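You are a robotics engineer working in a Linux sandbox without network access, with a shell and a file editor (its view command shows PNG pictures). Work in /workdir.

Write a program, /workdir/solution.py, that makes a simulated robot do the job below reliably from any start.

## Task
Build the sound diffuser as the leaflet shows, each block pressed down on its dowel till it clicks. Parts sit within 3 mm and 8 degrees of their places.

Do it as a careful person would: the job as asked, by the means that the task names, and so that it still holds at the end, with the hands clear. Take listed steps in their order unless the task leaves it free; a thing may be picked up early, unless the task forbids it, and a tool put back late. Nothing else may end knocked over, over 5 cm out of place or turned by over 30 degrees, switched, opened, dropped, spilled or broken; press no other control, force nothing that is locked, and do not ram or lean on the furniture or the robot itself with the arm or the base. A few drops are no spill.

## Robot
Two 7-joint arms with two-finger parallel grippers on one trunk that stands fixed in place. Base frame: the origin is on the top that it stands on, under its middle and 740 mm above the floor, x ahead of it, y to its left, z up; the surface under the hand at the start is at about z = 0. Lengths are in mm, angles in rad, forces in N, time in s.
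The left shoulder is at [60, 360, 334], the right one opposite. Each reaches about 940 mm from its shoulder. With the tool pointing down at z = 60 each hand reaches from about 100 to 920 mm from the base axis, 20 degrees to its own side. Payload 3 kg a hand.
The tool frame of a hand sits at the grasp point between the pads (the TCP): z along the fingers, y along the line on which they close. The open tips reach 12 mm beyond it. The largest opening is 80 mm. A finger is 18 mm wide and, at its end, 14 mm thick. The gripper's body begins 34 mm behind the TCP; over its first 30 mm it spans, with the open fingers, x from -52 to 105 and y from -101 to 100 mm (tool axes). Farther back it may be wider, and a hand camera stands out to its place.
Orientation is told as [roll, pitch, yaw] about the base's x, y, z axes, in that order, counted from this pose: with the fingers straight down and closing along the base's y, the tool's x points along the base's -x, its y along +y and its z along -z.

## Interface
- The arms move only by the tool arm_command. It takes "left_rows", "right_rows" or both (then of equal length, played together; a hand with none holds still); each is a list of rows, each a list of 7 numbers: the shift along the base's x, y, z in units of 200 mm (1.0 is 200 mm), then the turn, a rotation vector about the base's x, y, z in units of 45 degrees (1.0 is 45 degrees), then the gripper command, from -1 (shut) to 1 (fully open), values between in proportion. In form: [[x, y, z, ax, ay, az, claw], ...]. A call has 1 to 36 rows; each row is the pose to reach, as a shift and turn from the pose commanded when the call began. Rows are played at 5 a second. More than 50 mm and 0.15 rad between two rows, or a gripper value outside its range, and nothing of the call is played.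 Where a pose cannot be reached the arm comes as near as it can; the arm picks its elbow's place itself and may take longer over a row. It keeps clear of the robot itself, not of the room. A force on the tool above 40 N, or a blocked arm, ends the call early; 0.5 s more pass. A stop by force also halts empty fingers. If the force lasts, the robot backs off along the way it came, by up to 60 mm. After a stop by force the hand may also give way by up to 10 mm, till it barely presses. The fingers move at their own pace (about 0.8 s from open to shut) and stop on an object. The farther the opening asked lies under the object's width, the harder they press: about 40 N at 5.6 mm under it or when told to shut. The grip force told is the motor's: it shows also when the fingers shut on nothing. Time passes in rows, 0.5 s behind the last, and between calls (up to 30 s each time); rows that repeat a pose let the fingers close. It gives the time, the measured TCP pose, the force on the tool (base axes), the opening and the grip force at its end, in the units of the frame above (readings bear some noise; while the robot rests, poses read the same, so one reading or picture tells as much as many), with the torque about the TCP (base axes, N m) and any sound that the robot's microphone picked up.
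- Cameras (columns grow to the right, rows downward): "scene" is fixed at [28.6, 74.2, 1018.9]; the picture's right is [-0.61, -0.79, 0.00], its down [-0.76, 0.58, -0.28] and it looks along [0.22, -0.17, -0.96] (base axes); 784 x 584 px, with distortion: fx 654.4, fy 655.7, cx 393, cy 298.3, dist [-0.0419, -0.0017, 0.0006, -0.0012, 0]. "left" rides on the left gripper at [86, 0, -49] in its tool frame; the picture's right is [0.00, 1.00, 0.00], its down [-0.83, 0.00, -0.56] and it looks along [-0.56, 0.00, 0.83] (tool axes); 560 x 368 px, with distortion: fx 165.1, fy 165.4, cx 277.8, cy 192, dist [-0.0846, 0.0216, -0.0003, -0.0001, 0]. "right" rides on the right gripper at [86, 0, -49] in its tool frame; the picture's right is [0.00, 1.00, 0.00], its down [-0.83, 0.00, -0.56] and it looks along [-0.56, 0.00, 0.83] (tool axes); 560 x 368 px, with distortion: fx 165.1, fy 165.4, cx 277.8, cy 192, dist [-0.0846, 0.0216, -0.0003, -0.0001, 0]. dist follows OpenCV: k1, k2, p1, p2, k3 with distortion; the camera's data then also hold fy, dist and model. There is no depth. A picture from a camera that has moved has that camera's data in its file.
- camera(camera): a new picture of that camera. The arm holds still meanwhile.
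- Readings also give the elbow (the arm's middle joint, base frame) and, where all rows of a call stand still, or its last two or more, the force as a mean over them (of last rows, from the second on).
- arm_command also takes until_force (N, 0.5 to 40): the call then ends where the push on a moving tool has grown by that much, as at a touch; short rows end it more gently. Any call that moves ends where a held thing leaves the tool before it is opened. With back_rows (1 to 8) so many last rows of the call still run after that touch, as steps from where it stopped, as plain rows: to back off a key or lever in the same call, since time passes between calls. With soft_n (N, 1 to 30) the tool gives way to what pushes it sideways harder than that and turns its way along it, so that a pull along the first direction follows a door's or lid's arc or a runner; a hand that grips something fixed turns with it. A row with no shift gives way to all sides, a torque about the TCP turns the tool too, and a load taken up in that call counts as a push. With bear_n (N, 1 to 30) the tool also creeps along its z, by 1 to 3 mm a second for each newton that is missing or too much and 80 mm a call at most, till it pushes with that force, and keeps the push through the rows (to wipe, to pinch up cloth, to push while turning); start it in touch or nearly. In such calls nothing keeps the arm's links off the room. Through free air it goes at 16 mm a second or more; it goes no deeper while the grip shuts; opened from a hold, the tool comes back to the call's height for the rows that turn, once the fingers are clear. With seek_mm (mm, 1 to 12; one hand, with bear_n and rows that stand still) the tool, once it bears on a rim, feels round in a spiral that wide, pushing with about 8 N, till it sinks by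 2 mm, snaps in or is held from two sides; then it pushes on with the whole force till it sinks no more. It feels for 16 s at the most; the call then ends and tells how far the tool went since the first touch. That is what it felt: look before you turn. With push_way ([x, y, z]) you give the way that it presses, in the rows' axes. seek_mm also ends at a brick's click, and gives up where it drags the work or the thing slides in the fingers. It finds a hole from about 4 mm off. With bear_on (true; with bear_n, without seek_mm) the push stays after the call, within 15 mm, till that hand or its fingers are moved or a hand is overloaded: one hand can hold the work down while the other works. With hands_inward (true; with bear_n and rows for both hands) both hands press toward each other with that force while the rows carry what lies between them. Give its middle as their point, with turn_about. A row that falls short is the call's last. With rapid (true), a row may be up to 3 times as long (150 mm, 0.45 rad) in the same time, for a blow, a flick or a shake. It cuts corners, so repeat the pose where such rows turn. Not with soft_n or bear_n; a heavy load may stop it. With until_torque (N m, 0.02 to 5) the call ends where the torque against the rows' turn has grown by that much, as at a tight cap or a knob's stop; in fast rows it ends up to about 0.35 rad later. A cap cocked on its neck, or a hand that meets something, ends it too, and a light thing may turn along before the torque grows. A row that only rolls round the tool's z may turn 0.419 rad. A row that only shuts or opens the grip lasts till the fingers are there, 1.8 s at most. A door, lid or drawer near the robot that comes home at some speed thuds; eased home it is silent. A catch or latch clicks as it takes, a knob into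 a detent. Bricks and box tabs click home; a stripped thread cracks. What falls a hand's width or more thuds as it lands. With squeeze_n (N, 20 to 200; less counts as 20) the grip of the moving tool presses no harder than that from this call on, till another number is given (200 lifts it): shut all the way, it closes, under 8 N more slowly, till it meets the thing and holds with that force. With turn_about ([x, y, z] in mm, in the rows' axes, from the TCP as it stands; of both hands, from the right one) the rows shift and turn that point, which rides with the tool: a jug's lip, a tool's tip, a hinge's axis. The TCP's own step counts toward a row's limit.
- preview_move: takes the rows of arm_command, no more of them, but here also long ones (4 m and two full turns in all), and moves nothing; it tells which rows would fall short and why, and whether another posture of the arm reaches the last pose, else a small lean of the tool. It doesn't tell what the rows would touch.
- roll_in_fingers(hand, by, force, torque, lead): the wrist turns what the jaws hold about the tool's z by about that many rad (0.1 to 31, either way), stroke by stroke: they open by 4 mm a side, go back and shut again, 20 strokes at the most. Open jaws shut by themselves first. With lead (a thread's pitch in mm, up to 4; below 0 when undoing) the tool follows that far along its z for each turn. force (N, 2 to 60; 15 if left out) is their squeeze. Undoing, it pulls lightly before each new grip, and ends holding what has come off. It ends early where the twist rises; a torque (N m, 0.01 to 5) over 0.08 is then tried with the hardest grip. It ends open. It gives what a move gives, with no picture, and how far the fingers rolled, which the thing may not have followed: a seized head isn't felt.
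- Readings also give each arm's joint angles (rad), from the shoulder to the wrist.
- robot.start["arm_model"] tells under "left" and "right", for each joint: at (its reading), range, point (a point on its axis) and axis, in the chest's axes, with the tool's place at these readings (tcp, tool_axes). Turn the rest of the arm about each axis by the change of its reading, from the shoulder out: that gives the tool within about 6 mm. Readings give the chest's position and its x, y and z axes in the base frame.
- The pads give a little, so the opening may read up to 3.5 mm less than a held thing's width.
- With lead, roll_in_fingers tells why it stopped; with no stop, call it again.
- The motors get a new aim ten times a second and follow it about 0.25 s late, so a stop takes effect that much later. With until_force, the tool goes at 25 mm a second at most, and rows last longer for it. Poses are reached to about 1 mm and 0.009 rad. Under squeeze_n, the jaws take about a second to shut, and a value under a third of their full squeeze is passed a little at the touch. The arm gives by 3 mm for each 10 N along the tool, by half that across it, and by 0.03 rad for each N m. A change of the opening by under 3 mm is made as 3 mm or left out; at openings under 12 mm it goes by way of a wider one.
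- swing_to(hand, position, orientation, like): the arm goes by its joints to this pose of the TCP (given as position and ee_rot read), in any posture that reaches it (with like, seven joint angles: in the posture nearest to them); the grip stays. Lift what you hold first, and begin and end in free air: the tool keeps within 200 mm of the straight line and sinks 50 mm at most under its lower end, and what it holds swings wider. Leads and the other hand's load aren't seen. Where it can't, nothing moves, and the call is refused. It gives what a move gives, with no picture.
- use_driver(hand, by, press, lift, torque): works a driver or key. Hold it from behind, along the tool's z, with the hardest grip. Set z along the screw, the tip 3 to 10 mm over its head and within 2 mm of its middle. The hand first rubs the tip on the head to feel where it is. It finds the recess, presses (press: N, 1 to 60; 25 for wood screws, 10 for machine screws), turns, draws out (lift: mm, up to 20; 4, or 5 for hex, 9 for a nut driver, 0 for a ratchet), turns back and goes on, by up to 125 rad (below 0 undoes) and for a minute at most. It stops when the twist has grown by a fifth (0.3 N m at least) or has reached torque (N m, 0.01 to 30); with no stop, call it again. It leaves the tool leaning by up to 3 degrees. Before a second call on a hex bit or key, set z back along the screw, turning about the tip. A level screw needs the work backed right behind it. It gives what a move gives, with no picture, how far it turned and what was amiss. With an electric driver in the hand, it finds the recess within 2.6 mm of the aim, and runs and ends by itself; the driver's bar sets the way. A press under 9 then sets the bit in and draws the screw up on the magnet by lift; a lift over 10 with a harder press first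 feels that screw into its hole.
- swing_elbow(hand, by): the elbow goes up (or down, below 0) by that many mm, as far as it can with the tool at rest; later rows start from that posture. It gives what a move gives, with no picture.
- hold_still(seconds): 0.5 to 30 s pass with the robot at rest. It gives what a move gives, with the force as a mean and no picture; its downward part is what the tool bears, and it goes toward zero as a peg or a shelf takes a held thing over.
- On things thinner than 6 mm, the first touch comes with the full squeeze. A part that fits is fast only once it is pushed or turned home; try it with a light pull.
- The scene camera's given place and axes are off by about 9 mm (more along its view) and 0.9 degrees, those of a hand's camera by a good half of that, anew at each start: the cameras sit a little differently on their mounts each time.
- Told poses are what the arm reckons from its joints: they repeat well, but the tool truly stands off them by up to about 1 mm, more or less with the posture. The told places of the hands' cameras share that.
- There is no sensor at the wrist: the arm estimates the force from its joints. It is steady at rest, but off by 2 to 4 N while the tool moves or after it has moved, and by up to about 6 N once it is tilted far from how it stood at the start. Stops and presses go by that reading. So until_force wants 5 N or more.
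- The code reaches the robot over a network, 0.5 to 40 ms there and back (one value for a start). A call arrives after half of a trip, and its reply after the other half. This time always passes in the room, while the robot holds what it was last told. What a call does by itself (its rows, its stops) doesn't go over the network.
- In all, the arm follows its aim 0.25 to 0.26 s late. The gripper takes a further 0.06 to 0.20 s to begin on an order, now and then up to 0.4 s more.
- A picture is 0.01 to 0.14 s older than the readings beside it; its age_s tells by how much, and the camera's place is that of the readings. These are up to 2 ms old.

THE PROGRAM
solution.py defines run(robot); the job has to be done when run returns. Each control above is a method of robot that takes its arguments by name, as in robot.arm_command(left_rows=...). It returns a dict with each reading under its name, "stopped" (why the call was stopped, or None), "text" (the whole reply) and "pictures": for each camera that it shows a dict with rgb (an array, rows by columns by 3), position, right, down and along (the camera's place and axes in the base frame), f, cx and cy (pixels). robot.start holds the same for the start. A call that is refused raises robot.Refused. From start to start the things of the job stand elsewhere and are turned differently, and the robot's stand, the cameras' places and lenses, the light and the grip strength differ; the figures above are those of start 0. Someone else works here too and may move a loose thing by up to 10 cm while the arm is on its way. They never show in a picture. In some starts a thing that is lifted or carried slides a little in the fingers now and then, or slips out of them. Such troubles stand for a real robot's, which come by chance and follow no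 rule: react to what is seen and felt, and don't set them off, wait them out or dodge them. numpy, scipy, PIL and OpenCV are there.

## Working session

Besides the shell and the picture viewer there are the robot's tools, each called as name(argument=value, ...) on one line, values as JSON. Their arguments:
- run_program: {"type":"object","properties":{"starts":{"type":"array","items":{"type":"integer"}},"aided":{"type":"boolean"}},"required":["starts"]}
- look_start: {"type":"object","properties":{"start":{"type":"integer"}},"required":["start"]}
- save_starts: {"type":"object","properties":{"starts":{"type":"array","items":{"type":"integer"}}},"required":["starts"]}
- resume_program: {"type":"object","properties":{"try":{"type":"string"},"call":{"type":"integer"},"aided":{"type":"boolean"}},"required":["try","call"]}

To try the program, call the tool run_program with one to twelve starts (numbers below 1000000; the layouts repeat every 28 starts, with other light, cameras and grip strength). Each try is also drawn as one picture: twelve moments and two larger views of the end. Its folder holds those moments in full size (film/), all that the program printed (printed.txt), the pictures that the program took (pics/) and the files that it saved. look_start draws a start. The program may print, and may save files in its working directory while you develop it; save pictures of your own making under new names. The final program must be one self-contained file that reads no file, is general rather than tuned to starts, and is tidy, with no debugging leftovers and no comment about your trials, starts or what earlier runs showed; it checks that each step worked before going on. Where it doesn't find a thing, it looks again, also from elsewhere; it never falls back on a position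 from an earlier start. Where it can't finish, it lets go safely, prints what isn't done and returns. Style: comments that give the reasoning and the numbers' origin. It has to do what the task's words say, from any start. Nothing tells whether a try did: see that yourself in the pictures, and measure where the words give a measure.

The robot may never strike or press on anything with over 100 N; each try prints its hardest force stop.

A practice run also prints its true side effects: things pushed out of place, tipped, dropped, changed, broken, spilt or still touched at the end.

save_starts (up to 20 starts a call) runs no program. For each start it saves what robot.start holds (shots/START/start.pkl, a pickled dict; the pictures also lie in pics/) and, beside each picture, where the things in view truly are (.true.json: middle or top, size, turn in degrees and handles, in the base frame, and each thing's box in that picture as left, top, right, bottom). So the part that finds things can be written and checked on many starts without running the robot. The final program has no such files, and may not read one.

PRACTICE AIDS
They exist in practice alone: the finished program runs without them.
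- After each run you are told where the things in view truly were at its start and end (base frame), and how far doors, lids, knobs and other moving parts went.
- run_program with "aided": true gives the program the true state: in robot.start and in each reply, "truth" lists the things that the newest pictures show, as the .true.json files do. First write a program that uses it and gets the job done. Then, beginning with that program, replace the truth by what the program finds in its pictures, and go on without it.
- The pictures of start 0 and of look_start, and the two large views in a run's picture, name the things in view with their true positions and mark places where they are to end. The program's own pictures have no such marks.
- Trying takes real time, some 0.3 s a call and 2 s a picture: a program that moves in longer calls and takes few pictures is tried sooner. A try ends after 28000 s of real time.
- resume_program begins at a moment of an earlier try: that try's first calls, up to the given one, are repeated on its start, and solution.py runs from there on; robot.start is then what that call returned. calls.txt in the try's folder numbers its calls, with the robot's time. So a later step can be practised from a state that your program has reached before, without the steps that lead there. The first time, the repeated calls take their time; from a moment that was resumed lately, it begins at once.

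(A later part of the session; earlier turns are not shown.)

```bash
cd /workdir/runs; for s in 22 25 6 8 9 10; do echo == $s; grep -E "^DROP|tumbled|^TROUBLE" 020_start$s/trace.txt | grep -v "test drop" | sed 's/pics [0-9]* n [0-9]* //; s/  */ /g' | cut -c1-170; done | head -230
```

```text
== 22
 tumbled pale [209.7 -49.88 15.33] 45 -> [210.04 -50.55 16.47] tilt 0 lean 0 score 0.54 6s TRUE d [-0.04 0.55 0.03] tilt 0
 tumbled pale [233.57 316.03 16.56] 45 -> [234.39 315.55 17.53] tilt 0 lean 0 score 0.49 6s TRUE d [ 0.61 0.45 -1.03] tilt 0
TROUBLE a pale block is no longer where it was
 tumbled pale [210.04 -50.55 16.47] 130 -> [237.55 -58.31 17.2 ] tilt 0 lean 0 score 0.50 5s TRUE d [ 1.45 0.31 -0.7 ] tilt 0
 tumbled pale [237.55 -58.31 17.2 ] 45 -> [238.16 -58.75 18.3 ] tilt 0 lean 0 score 0.58 4s TRUE d [ 0.84 0.75 -1.8 ] tilt 0
DROP pale row 9 10 at [296.17 53.58 147.14]
 tumbled pale [295.72 53.49 172.78] 130 -> [296.37 55.19 33.95] tilt 0 lean 0 score 0.66 4s TRUE d [ 0.63 -1.19 -0.45] tilt 0
 tumbled pale [296.37 55.19 33.95] 45 -> [296.77 54.47 33.88] tilt 1 lean 1 score 0.67 4s TRUE d [ 0.23 -0.47 -0.38] tilt 0
DROP pale row 3 6 at [296.86 54.09 148.53]
 tumbled pale [296.76 54.49 173.03] 130 -> [332.33 8.81 22.96] tilt 44 lean 44 score 0.54 4s TRUE d [ 1.67 0.19 -0.46] tilt 137
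 tumbled pale [332.33 8.81 22.96] 45 -> [332.94 8.72 22.34] tilt 44 lean 44 score 0.51 4s TRUE d [1.06 0.28 0.16] tilt 137
DROP pale row 5 11 at [226.45 -88.21 148.66]
 tumbled pale [226.65 -88.81 173.06] 130 -> [ 204.71 -121.14 14.04] tilt 0 lean 0 score 0.59 5s TRUE d [ 1.29 -0.86 2.46] tilt 0
 tumbled pale [ 204.71 -121.14 14.04] 45 -> [ 205.53 -121.2 15.24] tilt 0 lean 0 score 0.55 5s TRUE d [ 0.47 -0.8 1.26] tilt 0
DROP red row 28 26 at [ 501.03 -211.67 53.99]
 tumbled red [ 500.78 -211.14 78.79] 130 -> [ 501.56 -211.05 37.53] tilt 0 lean 0 score 0.75 4s TRUE d [-1.56 -0.95 -0.03] tilt 0
 tumbled red [ 501.52 -210.9 37.54] 45 -> [ 498.88 -212.12 37.71] tilt 0 lean 0 score 0.63 7s TRUE d [ 1.12 0.12 -0.21] tilt 0
DROP honey row 10 13 at [491.82 379.02 160.1 ]
 tumbled honey [491.4 379.83 184.89] 130 -> [564.08 453.41 16.42] tilt 90 lean 0 score 0.72 3s TRUE d [ 0.92 -1.41 2.58] tilt 90
 tumbled honey [564.08 453.41 16.42] 45 -> [563.84 452.39 17.27] tilt 90 lean 0 score 0.67 5s TRUE d [ 1.16 -0.39 1.73] tilt 90
TROUBLE a pale block found no flat place to stand
 tumbled pale [ 93.08 122.89 12.88] 130 -> [ 83.14 123.57 11.98] tilt 0 lean 0 score 0.70 4s TRUE d [ 1.86 -1.57 0.52] tilt 0
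 tumbled pale [ 83.28 123.41 12.13] 45 -> [ 83.88 123.17 12.9 ] tilt 0 lean 0 score 0.51 5s TRUE d [ 1.12 -1.17 -0.4 ] tilt 0
DROP honey row 36 33 at [523.5 448.02 41.39]
 tumbled honey [523.23 447.75 66.87] 130 -> [520.17 446.98 25.14] tilt 0 lean 0 score 0.71 5s TRUE d [ 0.83 0.02 -0.14] tilt 0
 tumbled honey [520.17 446.98 25.14] 45 -> [520.52 447.32 24.25] tilt 1 lean 1 score 0.68 6s TRUE d [ 0.48 -0.32 0.75] tilt 0
DROP honey row 17 18 at [294.66 54.23 159.34]
 tumbled honey [294.36 53.83 185.24] 130 -> [306. -17.85 28.14] tilt 78 lean 13 score 0.58 7s TRUE d [ 0. -1.15 1.36] tilt 102
 tumbled honey [284.61 -49.61 27.72] 130 -> [306.03 -17.88 28.09] tilt 78 lean 13 score 0.58 7s TRUE d [-0.03 -1.12 1.41] tilt 102
 tumbled honey [306. -17.85 28.14] 45 -> [306. -19.17 28.24] tilt 79 lean 12 score 0.54 7s TRUE d [-0. 0.17 1.26] tilt 102
 tumbled honey [294.36 53.83 185.24] 130 -> [288.19 -69.85 27.5 ] tilt 0 lean 0 score 0.63 10s TRUE d [ 0.81 -0.15 1.5 ] tilt 0
 tumbled honey [284.61 -49.61 27.72] 130 -> [288.36 -69.68 27.53] tilt 0 lean 0 score 0.62 11s TRUE d [ 0.64 -0.32 1.47] tilt 0
 tumbled honey [288.19 -69.85 27.5 ] 45 -> [287.92 -70.2 27.53] tilt 1 lean 1 score 0.70 7s TRUE d [1.08 0.2 1.47] tilt 0
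DROP honey row 5 60 at [293.71 67.75 153.3 ]
 tumbled honey [293.84 67.79 178.02] 130 -> [300.32 -31.45 26.13] tilt 0 lean 0 score 0.50 8s TRUE d [ 0.68 -1.55 1.37] tilt 81
 tumbled honey [300.32 -31.45 26.13] 45 -> [299.93 -33.37 27.78] tilt 82 lean 9 score 0.66 7s TRUE d [ 1.07 0.37 -0.28] tilt 81
 tumbled honey [293.84 67.79 178.02] 130 -> [299.87 -33.43 27.57] tilt 82 lean 9 score 0.66 10s TRUE d [ 1.13 0.43 -0.07] tilt 81
 tumbled honey [ 13.48 -549.81 26.7 ] 45 -> [ -20.8 -567.83 224.48] tilt 90 lean 9 score 0.37 6s TRUE d [ 230.8 367.83 -195.48] tilt 0
 tumbled honey [293.84 67.79 178.02] 130 -> [300.38 -33.15 27.91] tilt 82 lean 9 score 0.63 11s TRUE d [ 0.62 0.15 -0.41] tilt 81
 tumbled honey [300.57 -30.96 27.09] 45 -> [300.14 -33.39 27.92] tilt 82 lean 9 score 0.73 7s TRUE d [ 0.86 0.39 -0.42] tilt 81
 tumbled honey [293.84 67.79 178.02] 130 -> [300.43 -33.2 27.95] tilt 81 lean 9 score 0.71 10s TRUE d [ 0.57 0.2 -0.45] tilt 81
 tumbled honey [ 439.18 -530.57 21.9 ] 45 -> [ 472.59 -525.03 20.73] tilt 90 lean 0 score 0.10 6s TRUE d [-262.59 325.03 8.27] tilt 0
DROP honey row 13 11 at [214.26 87.77 60.85]
 tumbled honey [293.84 67.79 178.02] 130 -> [300.93 -32.41 29.21] tilt 82 lean 8 score 0.50 8s TRUE d [ 0.07 -0.59 -1.71] tilt 81
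 tumbled honey [214.46 86.97 86.05] 130 -> [215.32 88.13 45.15] tilt 1 lean 1 score 0.34 7s TRUE d [-0.32 -0.13 0.85] tilt 0
 tumbled honey [287.92 -70.2 27.53] 130 -> [287.8 -80.38 30.54] tilt 1 lean 1 score 0.60 7s TRUE d [-0.8 -0.62 -1.54] tilt 0
 tumbled honey [287.8 -80.38 30.54] 45 -> [300.58 -32.67 28.78] tilt 82 lean 9 score 0.65 7s TRUE d [ 0.42 -0.33 -1.28] tilt 81
 tumbled honey [293.84 67.79 178.02] 130 -> [214.12 87.58 46.16] tilt 0 lean 0 score 0.57 11s TRUE d [ 0.88 0.42 -0.16] tilt 0
 tumbled honey [214.46 86.97 86.05] 130 -> [214.16 87.6 46.12] tilt 0 lean 0 score 0.56 12s TRUE d [ 0.84 0.4 -0.12] tilt 0
 tumbled honey [287.92 -70.2 27.53] 130 -> [287.29 -80.41 30.02] tilt 1 lean 1 score 0.69 11s TRUE d [-0.29 -0.59 -1.02] tilt 0
 tumbled honey [287.88 -80.94 28.96] 45 -> [286.5 -80.86 30.01] tilt 0 lean 0 score 0.58 7s TRUE d [ 0.5 -0.14 -1.01] tilt 0
 tumbled honey [293.84 67.79 178.02] 130 -> [213.98 87.17 47.15] tilt 1 lean 1 score 0.70 12s TRUE d [ 1.02 0.83 -1.15] tilt 0
 tumbled honey [214.46 86.97 86.05] 130 -> [214.11 87.27 47.14] tilt 0 lean 0 score 0.65 12s TRUE d [ 0.89 0.73 -1.14] tilt 0
 tumbled honey [287.92 -70.2 27.53] 130 -> [288.17 -74.57 73.77] tilt 90 lean 0 score 0.07 11s TRUE d [ -1.17 -6.43 -44.77] tilt 0
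 tumbled honey [213.98 87.17 47.15] 45 -> [214.45 87.83 46.72] tilt 0 lean 0 score 0.69 7s TRUE d [ 0.55 0.17 -0.72] tilt 0
DROP honey row 3 6 at [213.88 87.75 160.03]
 tumbled honey [214.08 87.75 184.83] 130 -> [248.44 83.26 50.17] tilt 56 lean 34 score 0.58 6s TRUE d [ 0.56 -1.26 -0.67] tilt 55
 tumbled honey [248.44 83.26 50.17] 45 -> [248.68 81.96 49.6 ] tilt 56 lean 34 score 0.70 7s TRUE d [ 0.32 0.04 -0.1 ] tilt 55
TROUBLE a honey block is no longer where it was
 tumbled dark [524.79 448.66 47.55] 130 -> [525.5 454.87 47.37] tilt 0 lean 0 score 0.88 7s TRUE d [-1.5 -5.87 2.63] tilt 0
 tumbled dark [525.5 454.87 47.37] 45 -> [523.1 449.13 49.19] tilt 1 lean 1 score 0.49 8s TRUE d [ 0.9 -0.13 0.81] tilt 0
 tumbled honey [ 212.5 -115.53 23.23] 130 -> [ 213.09 -108.49 29.18] tilt 1 lean 1 score 0.67 8s TRUE d [-1.09 0.49 -0.18] tilt 0
 tumbled honey [ 212.39 -108.25 28.67] 45 -> [ 212.12 -107.35 28.34] tilt 0 lean 0 score 0.70 5s TRUE d [-0.12 -0.65 0.66] tilt 0
== 25
DROP pale row 6 10 at [ 243.25 -193.71 147.3 ]
 tumbled pale [ 243.87 -193.31 172.2 ] 130 -> [ 216.44 -240.96 13.68] tilt 1 lean 1 score 0.66 6s TRUE d [0.56 0.96 2.82] tilt 0
 tumbled pale [ 216.44 -240.96 13.68] 45 -> [ 217.23 -239.9 17.17] tilt 0 lean 0 score 0.64 4s TRUE d [-0.23 -0.1 -0.67] tilt 0
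DROP pale row 7 17 at [140.87 69.44 147.3 ]
 tumbled pale [141.27 69.84 172.2 ] 130 -> [114.75 96.55 13.96] tilt 0 lean 0 score 0.68 4s TRUE d [-0.75 0.45 -1.46] tilt 0
 tumbled pale [114.75 96.55 13.96] 45 -> [114.67 96.96 13.63] tilt 0 lean 0 score 0.72 3s TRUE d [-0.67 0.04 -1.13] tilt 0
TROUBLE the hand met something on its way down to a pale block
 tumbled pale [114.67 96.96 13.63] 130 -> [114.87 97.26 13.87] tilt 1 lean 1 score 0.66 4s TRUE d [-0.87 -0.26 -1.37] tilt 0
 tumbled pale [114.87 97.26 13.87] 45 -> [114.42 97.28 13.48] tilt 0 lean 0 score 0.68 4s TRUE d [-0.42 -0.28 -0.98] tilt 0
TROUBLE a pale block is no longer where it was
 tumbled pale [114.42 97.28 13.48] 130 -> [108.85 14.52 13.19] tilt 0 lean 0 score 0.73 4s TRUE d [-0.85 0.48 -0.69] tilt 0
 tumbled pale [108.85 14.52 13.19] 45 -> [109.15 14.43 13.54] tilt 0 lean 0 score 0.66 3s TRUE d [-1.15 0.57 -1.04] tilt 0
TROUBLE a pale block has slid too far in the fingers to be pressed
DROP red row 12 11 at [ 283.58 -320.44 94.1 ]
 tumbled red [ 283.88 -320.14 119.1 ] 130 -> [ 285.08 -323.36 39.62] tilt 0 lean 0 score 0.77 6s TRUE d [-0.08 2.36 1.88] tilt 0
 tumbled red [ 285.08 -323.36 39.62] 45 -> [ 285.1 -322.11 42.24] tilt 0 lean 0 score 0.75 6s TRUE d [-0.1 1.11 -0.74] tilt 0
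DROP red row 4 25 at [ 285.84 -321.53 172.93]
 tumbled red [ 285.64 -322.03 197.93] 130 -> [ 290.87 -330.93 40.09] tilt 0 lean 0 score 0.77 6s TRUE d [0.13 1.93 1.41] tilt 0
 tumbled red [ 290.9 -331.24 39.49] 45 -> [ 290.96 -329.84 42.12] tilt 0 lean 0 score 0.77 7s TRUE d [ 0.04 0.84 -0.62] tilt 0
DROP honey row 4 31 at [ 209.92 -400.86 160.18]
 tumbled honey [ 210.11 -401.23 185.11] 130 -> [ 191.87 -389.3 32.89] tilt 15 lean 15 score 0.69 5s TRUE d [0.13 0.3 0.11] tilt 14
 tumbled honey [ 191.87 -389.3 32.89] 45 -> [ 192.51 -388.77 32.87] tilt 14 lean 14 score 0.65 5s TRUE d [-0.51 -0.23 0.13] tilt 14
TROUBLE no pale block can be taken
TROUBLE no pale block can be taken
TROUBLE no pale block can be taken
TROUBLE no pale block can be taken
TROUBLE no pale block can be taken
TROUBLE no pale block can be taken
TROUBLE no pale block can be taken
TROUBLE no pale block can be taken
TROUBLE the pale blocks could not all be put on
== 6
TROUBLE a pale block has slid too far in the fingers to be pressed
TROUBLE a pale block has slid too far in the fingers to be pressed
DROP pale row 16 16 at [ 304.21 -154.66 114.53]
 tumbled pale [ 305.24 -154.16 139.54] 130 -> [ 303.25 -148.68 41.62] tilt 36 lean 36 score 0.71 5s TRUE d [ 0.75 0.68 -1.12] tilt 33
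 tumbled pale [ 303.25 -148.68 41.62] 45 -> [ 303.35 -147.82 40.32] tilt 32 lean 32 score 0.72 4s TRUE d [ 0.65 -0.18 0.18] tilt 33
TROUBLE a pale block has slid too far in the fingers to be pressed
TROUBLE a pale block has slid too far in the fingers to be pressed
DROP pale row 8 12 at [ 237.88 -157.79 147.57]
 tumbled pale [ 238.48 -157.99 173.17] 130 -> [ 194.01 -161.07 30.33] tilt 0 lean 0 score 0.62 7s TRUE d [0.99 1.07 2.17] tilt 0
 tumbled pale [ 194.01 -161.07 30.33] 45 -> [ 194.7 -160.27 33.1 ] tilt 1 lean 1 score 0.62 6s TRUE d [ 0.3 0.27 -0.6 ] tilt 0
TROUBLE a pale block has slid too far in the fingers to be pressed
TROUBLE a pale block has slid too far in the fingers to be pressed
DROP pale row 26 23 at [ 304.6 -155.76 49.03]
 tumbled pale [ 304.5 -155.66 72.93] 130 -> [ 301.64 -156.4 39.32] tilt 8 lean 8 score 0.67 7s TRUE d [1.36 0.4 1.18] tilt 11
 tumbled pale [ 301.64 -156.4 39.32] 45 -> [ 302.09 -156.42 41.06] tilt 8 lean 8 score 0.62 6s TRUE d [ 0.91 0.42 -0.56] tilt 11
DROP pale row 5 18 at [ 301.66 -156.74 149.72]
 tumbled pale [ 301.36 -156.54 174.82] 130 -> [303.47 -45.46 31.09] tilt 0 lean 0 score 0.69 6s TRUE d [ 0.53 -0.54 1.41] tilt 0
 tumbled pale [303.47 -45.46 31.09] 45 -> [303.87 -46.28 33.92] tilt 0 lean 0 score 0.74 5s TRUE d [ 0.13 0.28 -1.42] tilt 0
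TROUBLE a pale block has slid too far in the fingers to be pressed
DROP honey row 8 13 at [435.6 229.23 160.53]
 tumbled honey [435.9 229.33 184.73] 130 -> [401.48 330.38 29.65] tilt 90 lean 0 score 0.73 6s TRUE d [-0.48 -1.38 1.35] tilt 90
 tumbled honey [401.48 330.38 29.65] 45 -> [401.25 328.65 31.82] tilt 89 lean 1 score 0.74 4s TRUE d [-0.25 0.35 -0.82] tilt 90
DROP honey row 8 15 at [338.53 197.24 160.21]
 tumbled honey [338.13 197.14 185.01] 130 -> [298.07 209.81 26.52] tilt 1 lean 1 score 0.70 8s TRUE d [-1.07 -1.81 2.48] tilt 180
 tumbled honey [298.07 209.81 26.52] 45 -> [298.01 209.04 29.42] tilt 1 lean 1 score 0.77 7s TRUE d [-1.01 -1.04 -0.42] tilt 180
DROP red row 14 13 at [475.35 292.52 93.92]
 tumbled red [474.95 292.32 118.42] 130 -> [477.85 291.49 36.26] tilt 0 lean 0 score 0.72 7s TRUE d [-0.85 -0.49 1.24] tilt 0
 tumbled red [477.85 291.49 36.26] 45 -> [477.45 291.51 37.71] tilt 1 lean 1 score 0.68 7s TRUE d [-0.45 -0.51 -0.21] tilt 0
DROP pale row 5 8 at [123.19 197.8 148.14]
 tumbled pale [122.69 197.39 173.04] 130 -> [130.06 233.95 13.51] tilt 0 lean 0 score 0.76 5s TRUE d [-0.06 0.05 -1.01] tilt 0
 tumbled pale [130.06 233.95 13.51] 45 -> [130.16 234.28 13.44] tilt 1 lean 1 score 0.77 5s TRUE d [-0.16 -0.28 -0.94] tilt 0
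DROP dark row 4 13 at [359.3 120.61 185.2 ]
 tumbled dark [359.7 119.71 210.7 ] 130 -> [360.43 119.93 53.6 ] tilt 0 lean 0 score 0.68 10s TRUE d [ -1.43 151.07 0.4 ] tilt 0
 tumbled dark [360.43 119.93 53.6 ] 45 -> [360.53 119.96 54.2 ] tilt 1 lean 1 score 0.72 10s TRUE d [ -1.53 151.04 -0.2 ] tilt 0
DROP honey row 10 18 at [384.18 -24.78 160.64]
 tumbled honey [384.3 -25.01 186.64] 130 -> [418.96 -59.2 19.06] tilt 90 lean 1 score 0.74 8s TRUE d [ 0.04 0.2 -0.06] tilt 90
 tumbled honey [418.96 -59.2 19.06] 45 -> [418.88 -59.43 19.8 ] tilt 90 lean 1 score 0.73 7s TRUE d [ 0.12 0.43 -0.8 ] tilt 90
TROUBLE the right hand stopped on its way (out of reach)
== 8
DROP pale row 3 10 at [ 208.2 -250.23 147.23]
 tumbled pale [ 209.3 -250.26 172.03] 130 -> [ 210.39 -253.1 12.1 ] tilt 1 lean 1 score 0.65 6s TRUE d [-0.39 2.1 4.4 ] tilt 0
 tumbled pale [ 210.39 -253.1 12.1 ] 45 -> [ 209.6 -251.45 17.41] tilt 0 lean 0 score 0.68 6s TRUE d [ 0.4 0.45 -0.91] tilt 0
DROP pale row 6 10 at [ 240.04 -190.43 147.06]
 tumbled pale [ 240.04 -190.76 172.06] 130 -> [ 223.25 -227.6 18.62] tilt 14 lean 14 score 0.49 6s TRUE d [-0.25 1.6 2.38] tilt 15
 tumbled pale [ 223.25 -227.6 18.62] 45 -> [ 223.41 -226.59 21.57] tilt 14 lean 14 score 0.55 4s TRUE d [-0.41 0.59 -0.57] tilt 15
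TROUBLE the hand met something on its way down to a pale block
 tumbled pale [ 223.41 -226.59 21.57] 130 -> [ 222.88 -227.27 17.89] tilt 14 lean 14 score 0.56 4s TRUE d [0.12 1.27 3.11] tilt 15
 tumbled pale [ 222.88 -227.27 17.89] 45 -> [ 222.92 -226.62 21.63] tilt 13 lean 13 score 0.57 4s TRUE d [ 0.08 0.62 -0.63] tilt 15
DROP pale row 6 13 at [214.21 201.03 146.88]
 tumbled pale [214.74 200.84 171.18] 130 -> [212.66 262.39 16.56] tilt 0 lean 0 score 0.76 5s TRUE d [-0.66 0.61 -0.06] tilt 0
 tumbled pale [212.66 262.39 16.56] 45 -> [212.46 262.49 17.08] tilt 1 lean 1 score 0.79 4s TRUE d [-0.46 0.51 -0.58] tilt 0
DROP pale row 7 28 at [ 77.23 139.59 148.12]
 tumbled pale [ 76.94 139.81 172.94] 130 -> [ 59.64 137.71 12.66] tilt 1 lean 1 score 0.81 7s TRUE d [ 0.36 1.29 -0.16] tilt 0
 tumbled pale [ 59.64 137.71 12.66] 45 -> [ 59.77 137.99 12.62] tilt 1 lean 1 score 0.69 6s TRUE d [ 0.23 1.01 -0.12] tilt 0
DROP pale row 9 13 at [182.05 58.24 147.92]
 tumbled pale [182.95 58.34 172.82] 130 -> [82.57 88.46 13.06] tilt 1 lean 1 score 0.74 7s TRUE d [-0.57 0.54 -0.56] tilt 0
 tumbled pale [82.57 88.46 13.06] 45 -> [81.78 88.25 12.34] tilt 1 lean 1 score 0.73 5s TRUE d [0.22 0.75 0.16] tilt 0
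DROP pale row 7 20 at [129.57 49.22 148.15]
 tumbled pale [129.29 48.64 172.93] 130 -> [106.7 67.95 12.82] tilt 0 lean 0 score 0.81 7s TRUE d [ 0.3 1.05 -0.32] tilt 0
TROUBLE the right hand stopped on its way (out of reach)
== 9
TROUBLE a pale block is no longer where it was
 tumbled pale [ 211.02 -250.1 15.73] 130 -> [ 235.84 -268.93 15.55] tilt 1 lean 1 score 0.70 5s TRUE d [-1.84 0.93 0.95] tilt 0
 tumbled pale [ 235.84 -268.93 15.55] 45 -> [ 235.27 -268.02 17.21] tilt 0 lean 0 score 0.65 5s TRUE d [-1.27 0.02 -0.71] tilt 0
DROP pale row 8 15 at [ 427.18 -215.98 148.38]
 tumbled pale [ 426.88 -215.38 173.58] 130 -> [ 509.45 -306.14 10.92] tilt 0 lean 0 score 0.70 6s TRUE d [-1.45 0.14 1.58] tilt 180
 tumbled pale [ 508.15 -306.3 14.19] 45 -> [ 508.88 -305.66 12.78] tilt 0 lean 0 score 0.61 6s TRUE d [-0.88 -0.34 -0.28] tilt 180
DROP pale row 9 35 at [216.52 -66.71 150.23]
 tumbled pale [216.14 -66.23 174.42] 130 -> [258.49 -92.18 39.13] tilt 90 lean 1 score 0.67 7s TRUE d [-1.49 0.18 -0.13] tilt 90
 tumbled pale [258.49 -92.18 39.13] 45 -> [258.24 -92.22 39.44] tilt 90 lean 0 score 0.68 6s TRUE d [-1.24 0.22 -0.44] tilt 90
DROP pale row 5 15 at [247.34 -85.95 153.96]
 tumbled pale [247.64 -85.45 178.56] 130 -> [254.07 -86.47 38.55] tilt 90 lean 0 score 0.69 7s TRUE d [-1.07 -0.53 0.45] tilt 90
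 tumbled pale [254.07 -86.47 38.55] 45 -> [254.02 -86.59 39.32] tilt 89 lean 1 score 0.67 6s TRUE d [-1.02 -0.41 -0.32] tilt 90
DROP pale row 3 33 at [254.28 -86.83 154.25]
 tumbled pale [253.99 -86.56 179.33] 130 -> [ 289.15 -136.89 57.06] tilt 0 lean 0 score 0.20 7s TRUE d [ -1.15 -0.11 -24.56] tilt 0
 tumbled pale [414.51 -80.64 12.69] 45 -> [414.2 -81.4 13.22] tilt 1 lean 1 score 0.73 5s TRUE d [-1.2 0.4 -0.72] tilt 0
DROP honey row 3 14 at [ 461.91 -401.44 160.42]
 tumbled honey [ 461.84 -401.62 185.62] 130 -> [ 465.79 -403.88 24.59] tilt 0 lean 0 score 0.75 4s TRUE d [-0.79 -0.12 0.41] tilt 0
 tumbled honey [ 465.79 -403.88 24.59] 45 -> [ 465.81 -403.7 25.23] tilt 1 lean 1 score 0.74 4s TRUE d [-0.81 -0.3 -0.23] tilt 0
DROP honey row 4 12 at [285.18 194.74 160.26]
 tumbled honey [285.69 194.49 185.46] 130 -> [287.69 195.38 29.97] tilt 0 lean 0 score 0.74 5s TRUE d [-0.69 -0.38 -0.97] tilt 0
 tumbled honey [287.69 195.38 29.97] 45 -> [287.46 195.73 29.45] tilt 1 lean 1 score 0.79 6s TRUE d [-0.46 -0.73 -0.45] tilt 0
DROP honey row 5 12 at [273.1 158.82 159.78]
 tumbled honey [273.61 158.86 185.58] 130 -> [290.19 197.74 29.46] tilt 1 lean 1 score 0.75 6s TRUE d [-1.19 -0.74 -0.46] tilt 0
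 tumbled honey [290.19 197.74 29.46] 45 -> [290.12 197.28 29.18] tilt 1 lean 1 score 0.77 7s TRUE d [-1.12 -0.28 -0.18] tilt 0
DROP honey row 7 12 at [248.03 44.01 160.35]
 tumbled honey [248.33 43.71 186.05] 130 -> [233.43 138.16 23.65] tilt 89 lean 1 score 0.75 8s TRUE d [-1.43 -0.16 -0.65] tilt 90
 tumbled honey [233.43 138.16 23.65] 45 -> [233.23 138.03 22.85] tilt 90 lean 1 score 0.81 7s TRUE d [-1.23 -0.03 0.15] tilt 90
DROP honey row 5 11 at [226.94 87.8 160.63]
 tumbled honey [226.14 87.8 185.83] 130 -> [218.85 135.52 29.42] tilt 1 lean 1 score 0.73 7s TRUE d [-0.85 -0.52 -0.42] tilt 0
 tumbled honey [218.85 135.52 29.42] 45 -> [218.79 135.21 29.21] tilt 0 lean 0 score 0.76 7s TRUE d [-0.79 -0.21 -0.21] tilt 0
DROP red row 8 9 at [280.28 18.8 172.38]
 tumbled red [280.11 18.41 197.18] 130 -> [228.32 150.25 23.44] tilt 90 lean 0 score 0.73 8s TRUE d [-1.32 -0.25 -0.44] tilt 90
 tumbled red [228.32 150.25 23.44] 45 -> [228.12 150.3 22.38] tilt 90 lean 0 score 0.71 8s TRUE d [-1.12 -0.3 0.62] tilt 90
== 10
DROP pale row 7 10 at [ 274.84 -165.54 146.82]
 tumbled pale [ 275.64 -165.17 171.92] 130 -> [ 249.72 -195.58 13.79] tilt 24 lean 24 score 0.64 7s TRUE d [0.28 1.58 5.71] tilt 28
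 tumbled pale [ 249.72 -195.58 13.79] 45 -> [ 250.37 -194.5 20.33] tilt 28 lean 28 score 0.69 6s TRUE d [-0.37 0.5 -0.83] tilt 28
TROUBLE a honey block is no longer where it was
 tumbled honey [194.78 190.97 22.7 ] 130 -> [215.75 169.36 22.48] tilt 90 lean 1 score 0.75 5s TRUE d [ 0.25 -0.36 0.52] tilt 90
 tumbled honey [215.75 169.36 22.48] 45 -> [215.73 169.13 22.85] tilt 89 lean 1 score 0.72 5s TRUE d [ 0.27 -0.13 0.15] tilt 90
DROP pale row 8 16 at [211.95 113.61 148.29]
 tumbled pale [212.15 113.51 173.39] 130 -> [ 71.97 155.52 18.78] tilt 89 lean 1 score 0.78 4s TRUE d [ 0.03 -0.52 0.22] tilt 90
 tumbled pale [ 71.97 155.52 18.78] 45 -> [ 72.04 154.97 19.07] tilt 90 lean 0 score 0.68 3s TRUE d [-0.04 0.03 -0.07] tilt 90
DROP pale row 9 35 at [493.36 156.67 149.19]
 tumbled pale [493.46 158.27 174.49] 130 -> [464.1 184.27 15.02] tilt 0 lean 0 score 0.76 6s TRUE d [ 0.9 -1.27 -2.52] tilt 180
 tumbled pale [464.1 184.27 15.02] 45 -> [464.48 182.77 13.25] tilt 0 lean 0 score 0.71 6s TRUE d [ 0.52 0.23 -0.75] tilt 180
DROP pale row 43 43 at [372.33 277.3 152.59]
```

```bash
cd /workdir/src; wc -l *.py; cat mk.sh; cat a_geometry.py
```

```text
   196 a_geometry.py
   583 b_vision.py
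   137 c_arm.py
   293 d_plan.py
   104 debug.py
   493 e_job.py
     6 sub.py
  1812 total
#!/bin/sh
cd /workdir/src
cat a_geometry.py b_vision.py c_arm.py d_plan.py e_job.py > ../dev/main.py
if [ "$1" = final ]; then cp ../dev/main.py ../solution.py; else cat ../dev/main.py debug.py | sed "s/DROP = 0.0/DROP = ${1:-0}/" > ../solution.py; fi
python -m pyflakes ../dev/main.py 2>/dev/null
python -c "import ast;ast.parse(open('/workdir/solution.py').read())"
"""Build the sound diffuser: press every block down on its dowel, as the leaflet shows.

The hand cameras survey the bench, calibrate themselves on the backboard, read the leaflet's plan and
list the blocks. Then the blocks go on in the leaflet's steps, one move at a time. Each move is planned
anew from the list: straight onto a dowel where a hand can do that, otherwise to a free spot first (to
stand a block up, to take it better, or to get it out of the way). Whatever doesn't go as planned ends
in a new survey and a new plan.

Lengths are in mm and angles in rad, in the base frame. A pose is [x, y, z, yaw, roll, tilt].
"""
import itertools
from dataclasses import dataclass, field

import cv2
import numpy as np
from scipy import ndimage
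from scipy.spatial.transform import Rotation

# The kit's dimensions. The leaflet's steps go from the lowest kind of block to the tallest, which is
# also the only order that leaves room for the fingers: the blocks stand just 1 mm apart.
HEIGHT = {'pale': 25.0, 'honey': 50.0, 'red': 75.0, 'dark': 100.0}
SIDE = 38.0
PITCH = 39.0
BOARD_SIZE = (195.0, 220.0)
BOARD_TOP = 20.0
DOWEL_TOP = 34.0
DOWEL_RIMS = ((4.0, DOWEL_TOP - 1.2), (2.8, DOWEL_TOP))    # radius and height of the chamfer's two edges
# The board's frame has its origin in the middle and x pointing away from the label, which pushes the
# grid 7 mm off centre. Cells are counted as the leaflet draws them: row by row, from the far left.
CELLS = np.array([[7 + (1.5 - row) * PITCH, (2 - column) * PITCH, 0] for row in range(4) for column in range(5)])

DOWN = np.diag([-1.0, 1.0, -1.0])       # the tool's axes when all its angles are zero
UP = np.array([0, 0, 1.0, 0, 0, 0])     # one millimetre upward, as a change of pose
PADS = 2.9                              # the pads' middle lies this far beyond the TCP
CAMERA = np.array([86.0, 0, -49.0])     # the hand camera's place in the tool frame
CAMERA_AXIS = np.array([-0.56, 0, 0.83])    # and the way that it looks
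CEILING = BOARD_TOP + HEIGHT['dark'] + 15   # hand and load travel above the tallest block on the board
BENCH = (-40, 560, -560, 590)           # x and y range that is searched: all that the arms can work on


class Trouble(Exception):
    """A step didn't work; the program lets go safely, looks again and plans anew."""


# ---------------------------------------------------------------------------------------- geometry

def wrap(angle, period=2 * np.pi):
    return (angle + period / 2) % period - period / 2


def unit(vector):
    return vector / (np.linalg.norm(vector, axis=-1, keepdims=True) + 1e-12)


def ramp(value, none, full):
    return np.clip((value - none) / (full - none), 0, 1)


def turn(yaw, roll=0.0, tilt=0.0):
    """In this order the tilt is about the line on which the fingers close, and leaves that line alone."""
    return Rotation.from_euler('ZXY', np.stack(np.broadcast_arrays(yaw, roll, tilt), -1)).as_matrix()


def tool_axes(pose):
    return turn(*pose[..., 3:].T) @ DOWN


def grid(x0, x1, y0, y1, z, step):
    x, y = np.meshgrid(np.arange(x0, x1, step), np.arange(y0, y1, step), indexing='ij')
    return np.stack([x, y, np.full(x.shape, z)], -1).astype(float)


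def spaced(waypoints, step, angle):
    """The poses along straight legs through the waypoints, without the first one."""
    poses = []
    for a, b in zip(waypoints, waypoints[1:]):
        count = max(1, np.linalg.norm(b[:3] - a[:3]) / step, np.linalg.norm(b[3:] - a[3:]) / angle)
        poses.extend(np.linspace(a, b, int(np.ceil(count)) + 1)[1:])
    return np.array(poses)


def nearest(poses, pose):
    """Which of the poses is nearest to the given one; a radian counts as 100 mm."""
    return np.linalg.norm((poses - pose) * [1, 1, 1, 100, 100, 100], axis=1).argmin()


class Box:
    """A cuboid, or a whole array of them; the columns of axes are its directions."""

    def __init__(self, centre, size, axes=np.eye(3)):
        self.centre, self.half, self.axes = np.array(centre, float), np.array(size, float) / 2, np.array(axes, float)

    def carried(self, origin, axes):
        """This box, given in a frame that has that origin and those axes."""
        return Box(origin + axes @ self.centre, 2 * self.half, axes @ self.axes)

    @property
    def bottom(self):
        return self.centre[..., 2] - (np.abs(self.axes[..., 2, :]) * self.half).sum(-1)

    @property
    def top(self):
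        return 2 * self.centre[..., 2] - self.bottom

    def distance(self, points):
        local = ((points - self.centre)[..., None, :] @ self.axes)[..., 0, :]
        return np.linalg.norm(np.maximum(np.abs(local) - self.half, 0), axis=-1)

    def gaps(self, boxes):
        """How far each of an array of boxes is from this one, by the separating axis test."""
        offset, axes = (boxes.centre - self.centre) @ self.axes, self.axes.T @ boxes.axes
        half = np.broadcast_to(boxes.half, offset.shape)
        gap = (np.abs(offset) - self.half - (np.abs(axes) * half[..., None, :]).sum(-1)).max(-1)
        close = gap < 20    # beyond that the box's own three axes tell enough
        own = axes[close].transpose(0, 2, 1)
        ways = unit(np.concatenate([own, np.cross(np.eye(3)[:, None], own[:, None]).reshape(-1, 9, 3)], 1))
        apart = np.abs(ways @ offset[close][..., None]) - np.abs(ways @ axes[close]) @ half[close][..., None]
        apart = np.where(np.abs(ways).max(-1) > 0.5, apart[..., 0] - np.abs(ways) @ self.half, -np.inf)
        gap[close] = np.maximum(gap[close], apart.max(-1))
        return gap

    def gap(self, box):
        return self.gaps(Box([box.centre], 2 * box.half, [box.axes]))[0]

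    def hides(self, eye, points, grow=-0.3):
        """Which points lie behind the box; it is shrunk a little so that its own near edges show."""
        start, ray = (eye - self.centre) @ self.axes, (points - eye) @ self.axes + 1e-9
        a, b = (-self.half - grow - start) / ray, (self.half + grow - start) / ray
        enter, leave = np.minimum(a, b).max(-1), np.maximum(a, b).min(-1)
        return (enter < leave) & (enter < 1) & (leave > 0)

    def edges(self, step=4.0):
        """Points along the edges, and the edges' directions there."""
        points, ways = [], []
        for k in np.flatnonzero(self.half):
            along = np.linspace(-1, 1, max(2, int(2 * self.half[k] / step)) + 2)[1:-1]
            for a, b in itertools.product(*[(1, -1) if self.half[(k + n) % 3] else (0,) for n in (1, 2)]):
                local = np.roll(np.stack(np.broadcast_arrays(along, a, b), 1), k, 1)
                points.append(self.centre + (local * self.half) @ self.axes.T)
                ways.append(np.tile(self.axes[:, k], (len(along), 1)))
        return np.vstack(points), np.vstack(ways)


class Block(Box):
    """Its z axis runs from the end with the hole to the top."""

    def __init__(self, kind, centre, axes, score=0.0, sure=0.0):
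        super().__init__(centre, [SIDE, SIDE, HEIGHT[kind]], axes)
        self.kind = kind
        self.score = score  # how well the pictures bear it out, 0 to 1
        self.sure = sure    # the evidence that the hole is at the end where the axes put it; 1 is one clear look

    def carried(self, origin, axes):
        return Block(self.kind, origin + axes @ self.centre, axes @ self.axes, self.score, self.sure)

    def held_at(self, pose):
        """The block in the frame of a tool at that pose."""
        axes = tool_axes(pose).T
        return self.carried(-axes @ pose[:3], axes)

    def lid(self):
        """The face that is uppermost."""
        k = np.abs(self.axes[2]).argmax()
        centre = self.centre + self.axes[:, k] * np.sign(self.axes[2, k]) * self.half[k]
        return Box(centre, 2 * self.half * (np.arange(3) != k), self.axes)

    @property
    def level(self):
        return np.abs(self.axes[2]).max() > np.cos(0.02)

    def levelled(self):
        """The block turned by the least angle that makes its uppermost face level."""
        k = np.abs(self.axes[2]).argmax()
        spin = Rotation.align_vectors([UP[:3]], [self.axes[:, k] * np.sign(self.axes[2, k])])[0]
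        return Block(self.kind, self.centre, spin.as_matrix() @ self.axes)


def gripper(opening):
    """The fingers' tips and roots, and the gripper's body, in the tool frame (the hand's outline)."""
    fingers = [box for side in (1, -1) for box in (Box([0, side * (opening / 2 + 7), 0], [18, 14, 24]),
                                                   Box([0, side * (opening / 2 + 15), -23], [22, 26, 22]))]
    return fingers + [Box([0, 0, -69], [45, 200, 69])]


# What else rides on the tool: the wide back of the body, the camera's bracket, stick and housing, the wrist.
FITTINGS = [Box([0, 0, -90], [64, 190, 24]), Box([-26, 0, -60], [54, 36, 30]), Box([50, 0, -75], [50, 30, 28]),
            Box([88, 0, -66], [36, 34, 34]), Box([0, 0, -180], [100, 100, 160])]


def placed(parts, poses):
    """The parts of a hand at each of the poses, as one array of boxes (poses by parts)."""
    axes = tool_axes(poses)
    centres = poses[:, None, :3] + np.array([p.centre for p in parts]) @ axes.transpose(0, 2, 1)
    return Box(centres, [2 * p.half for p in parts], axes[:, None] @ np.array([p.axes for p in parts]))
```

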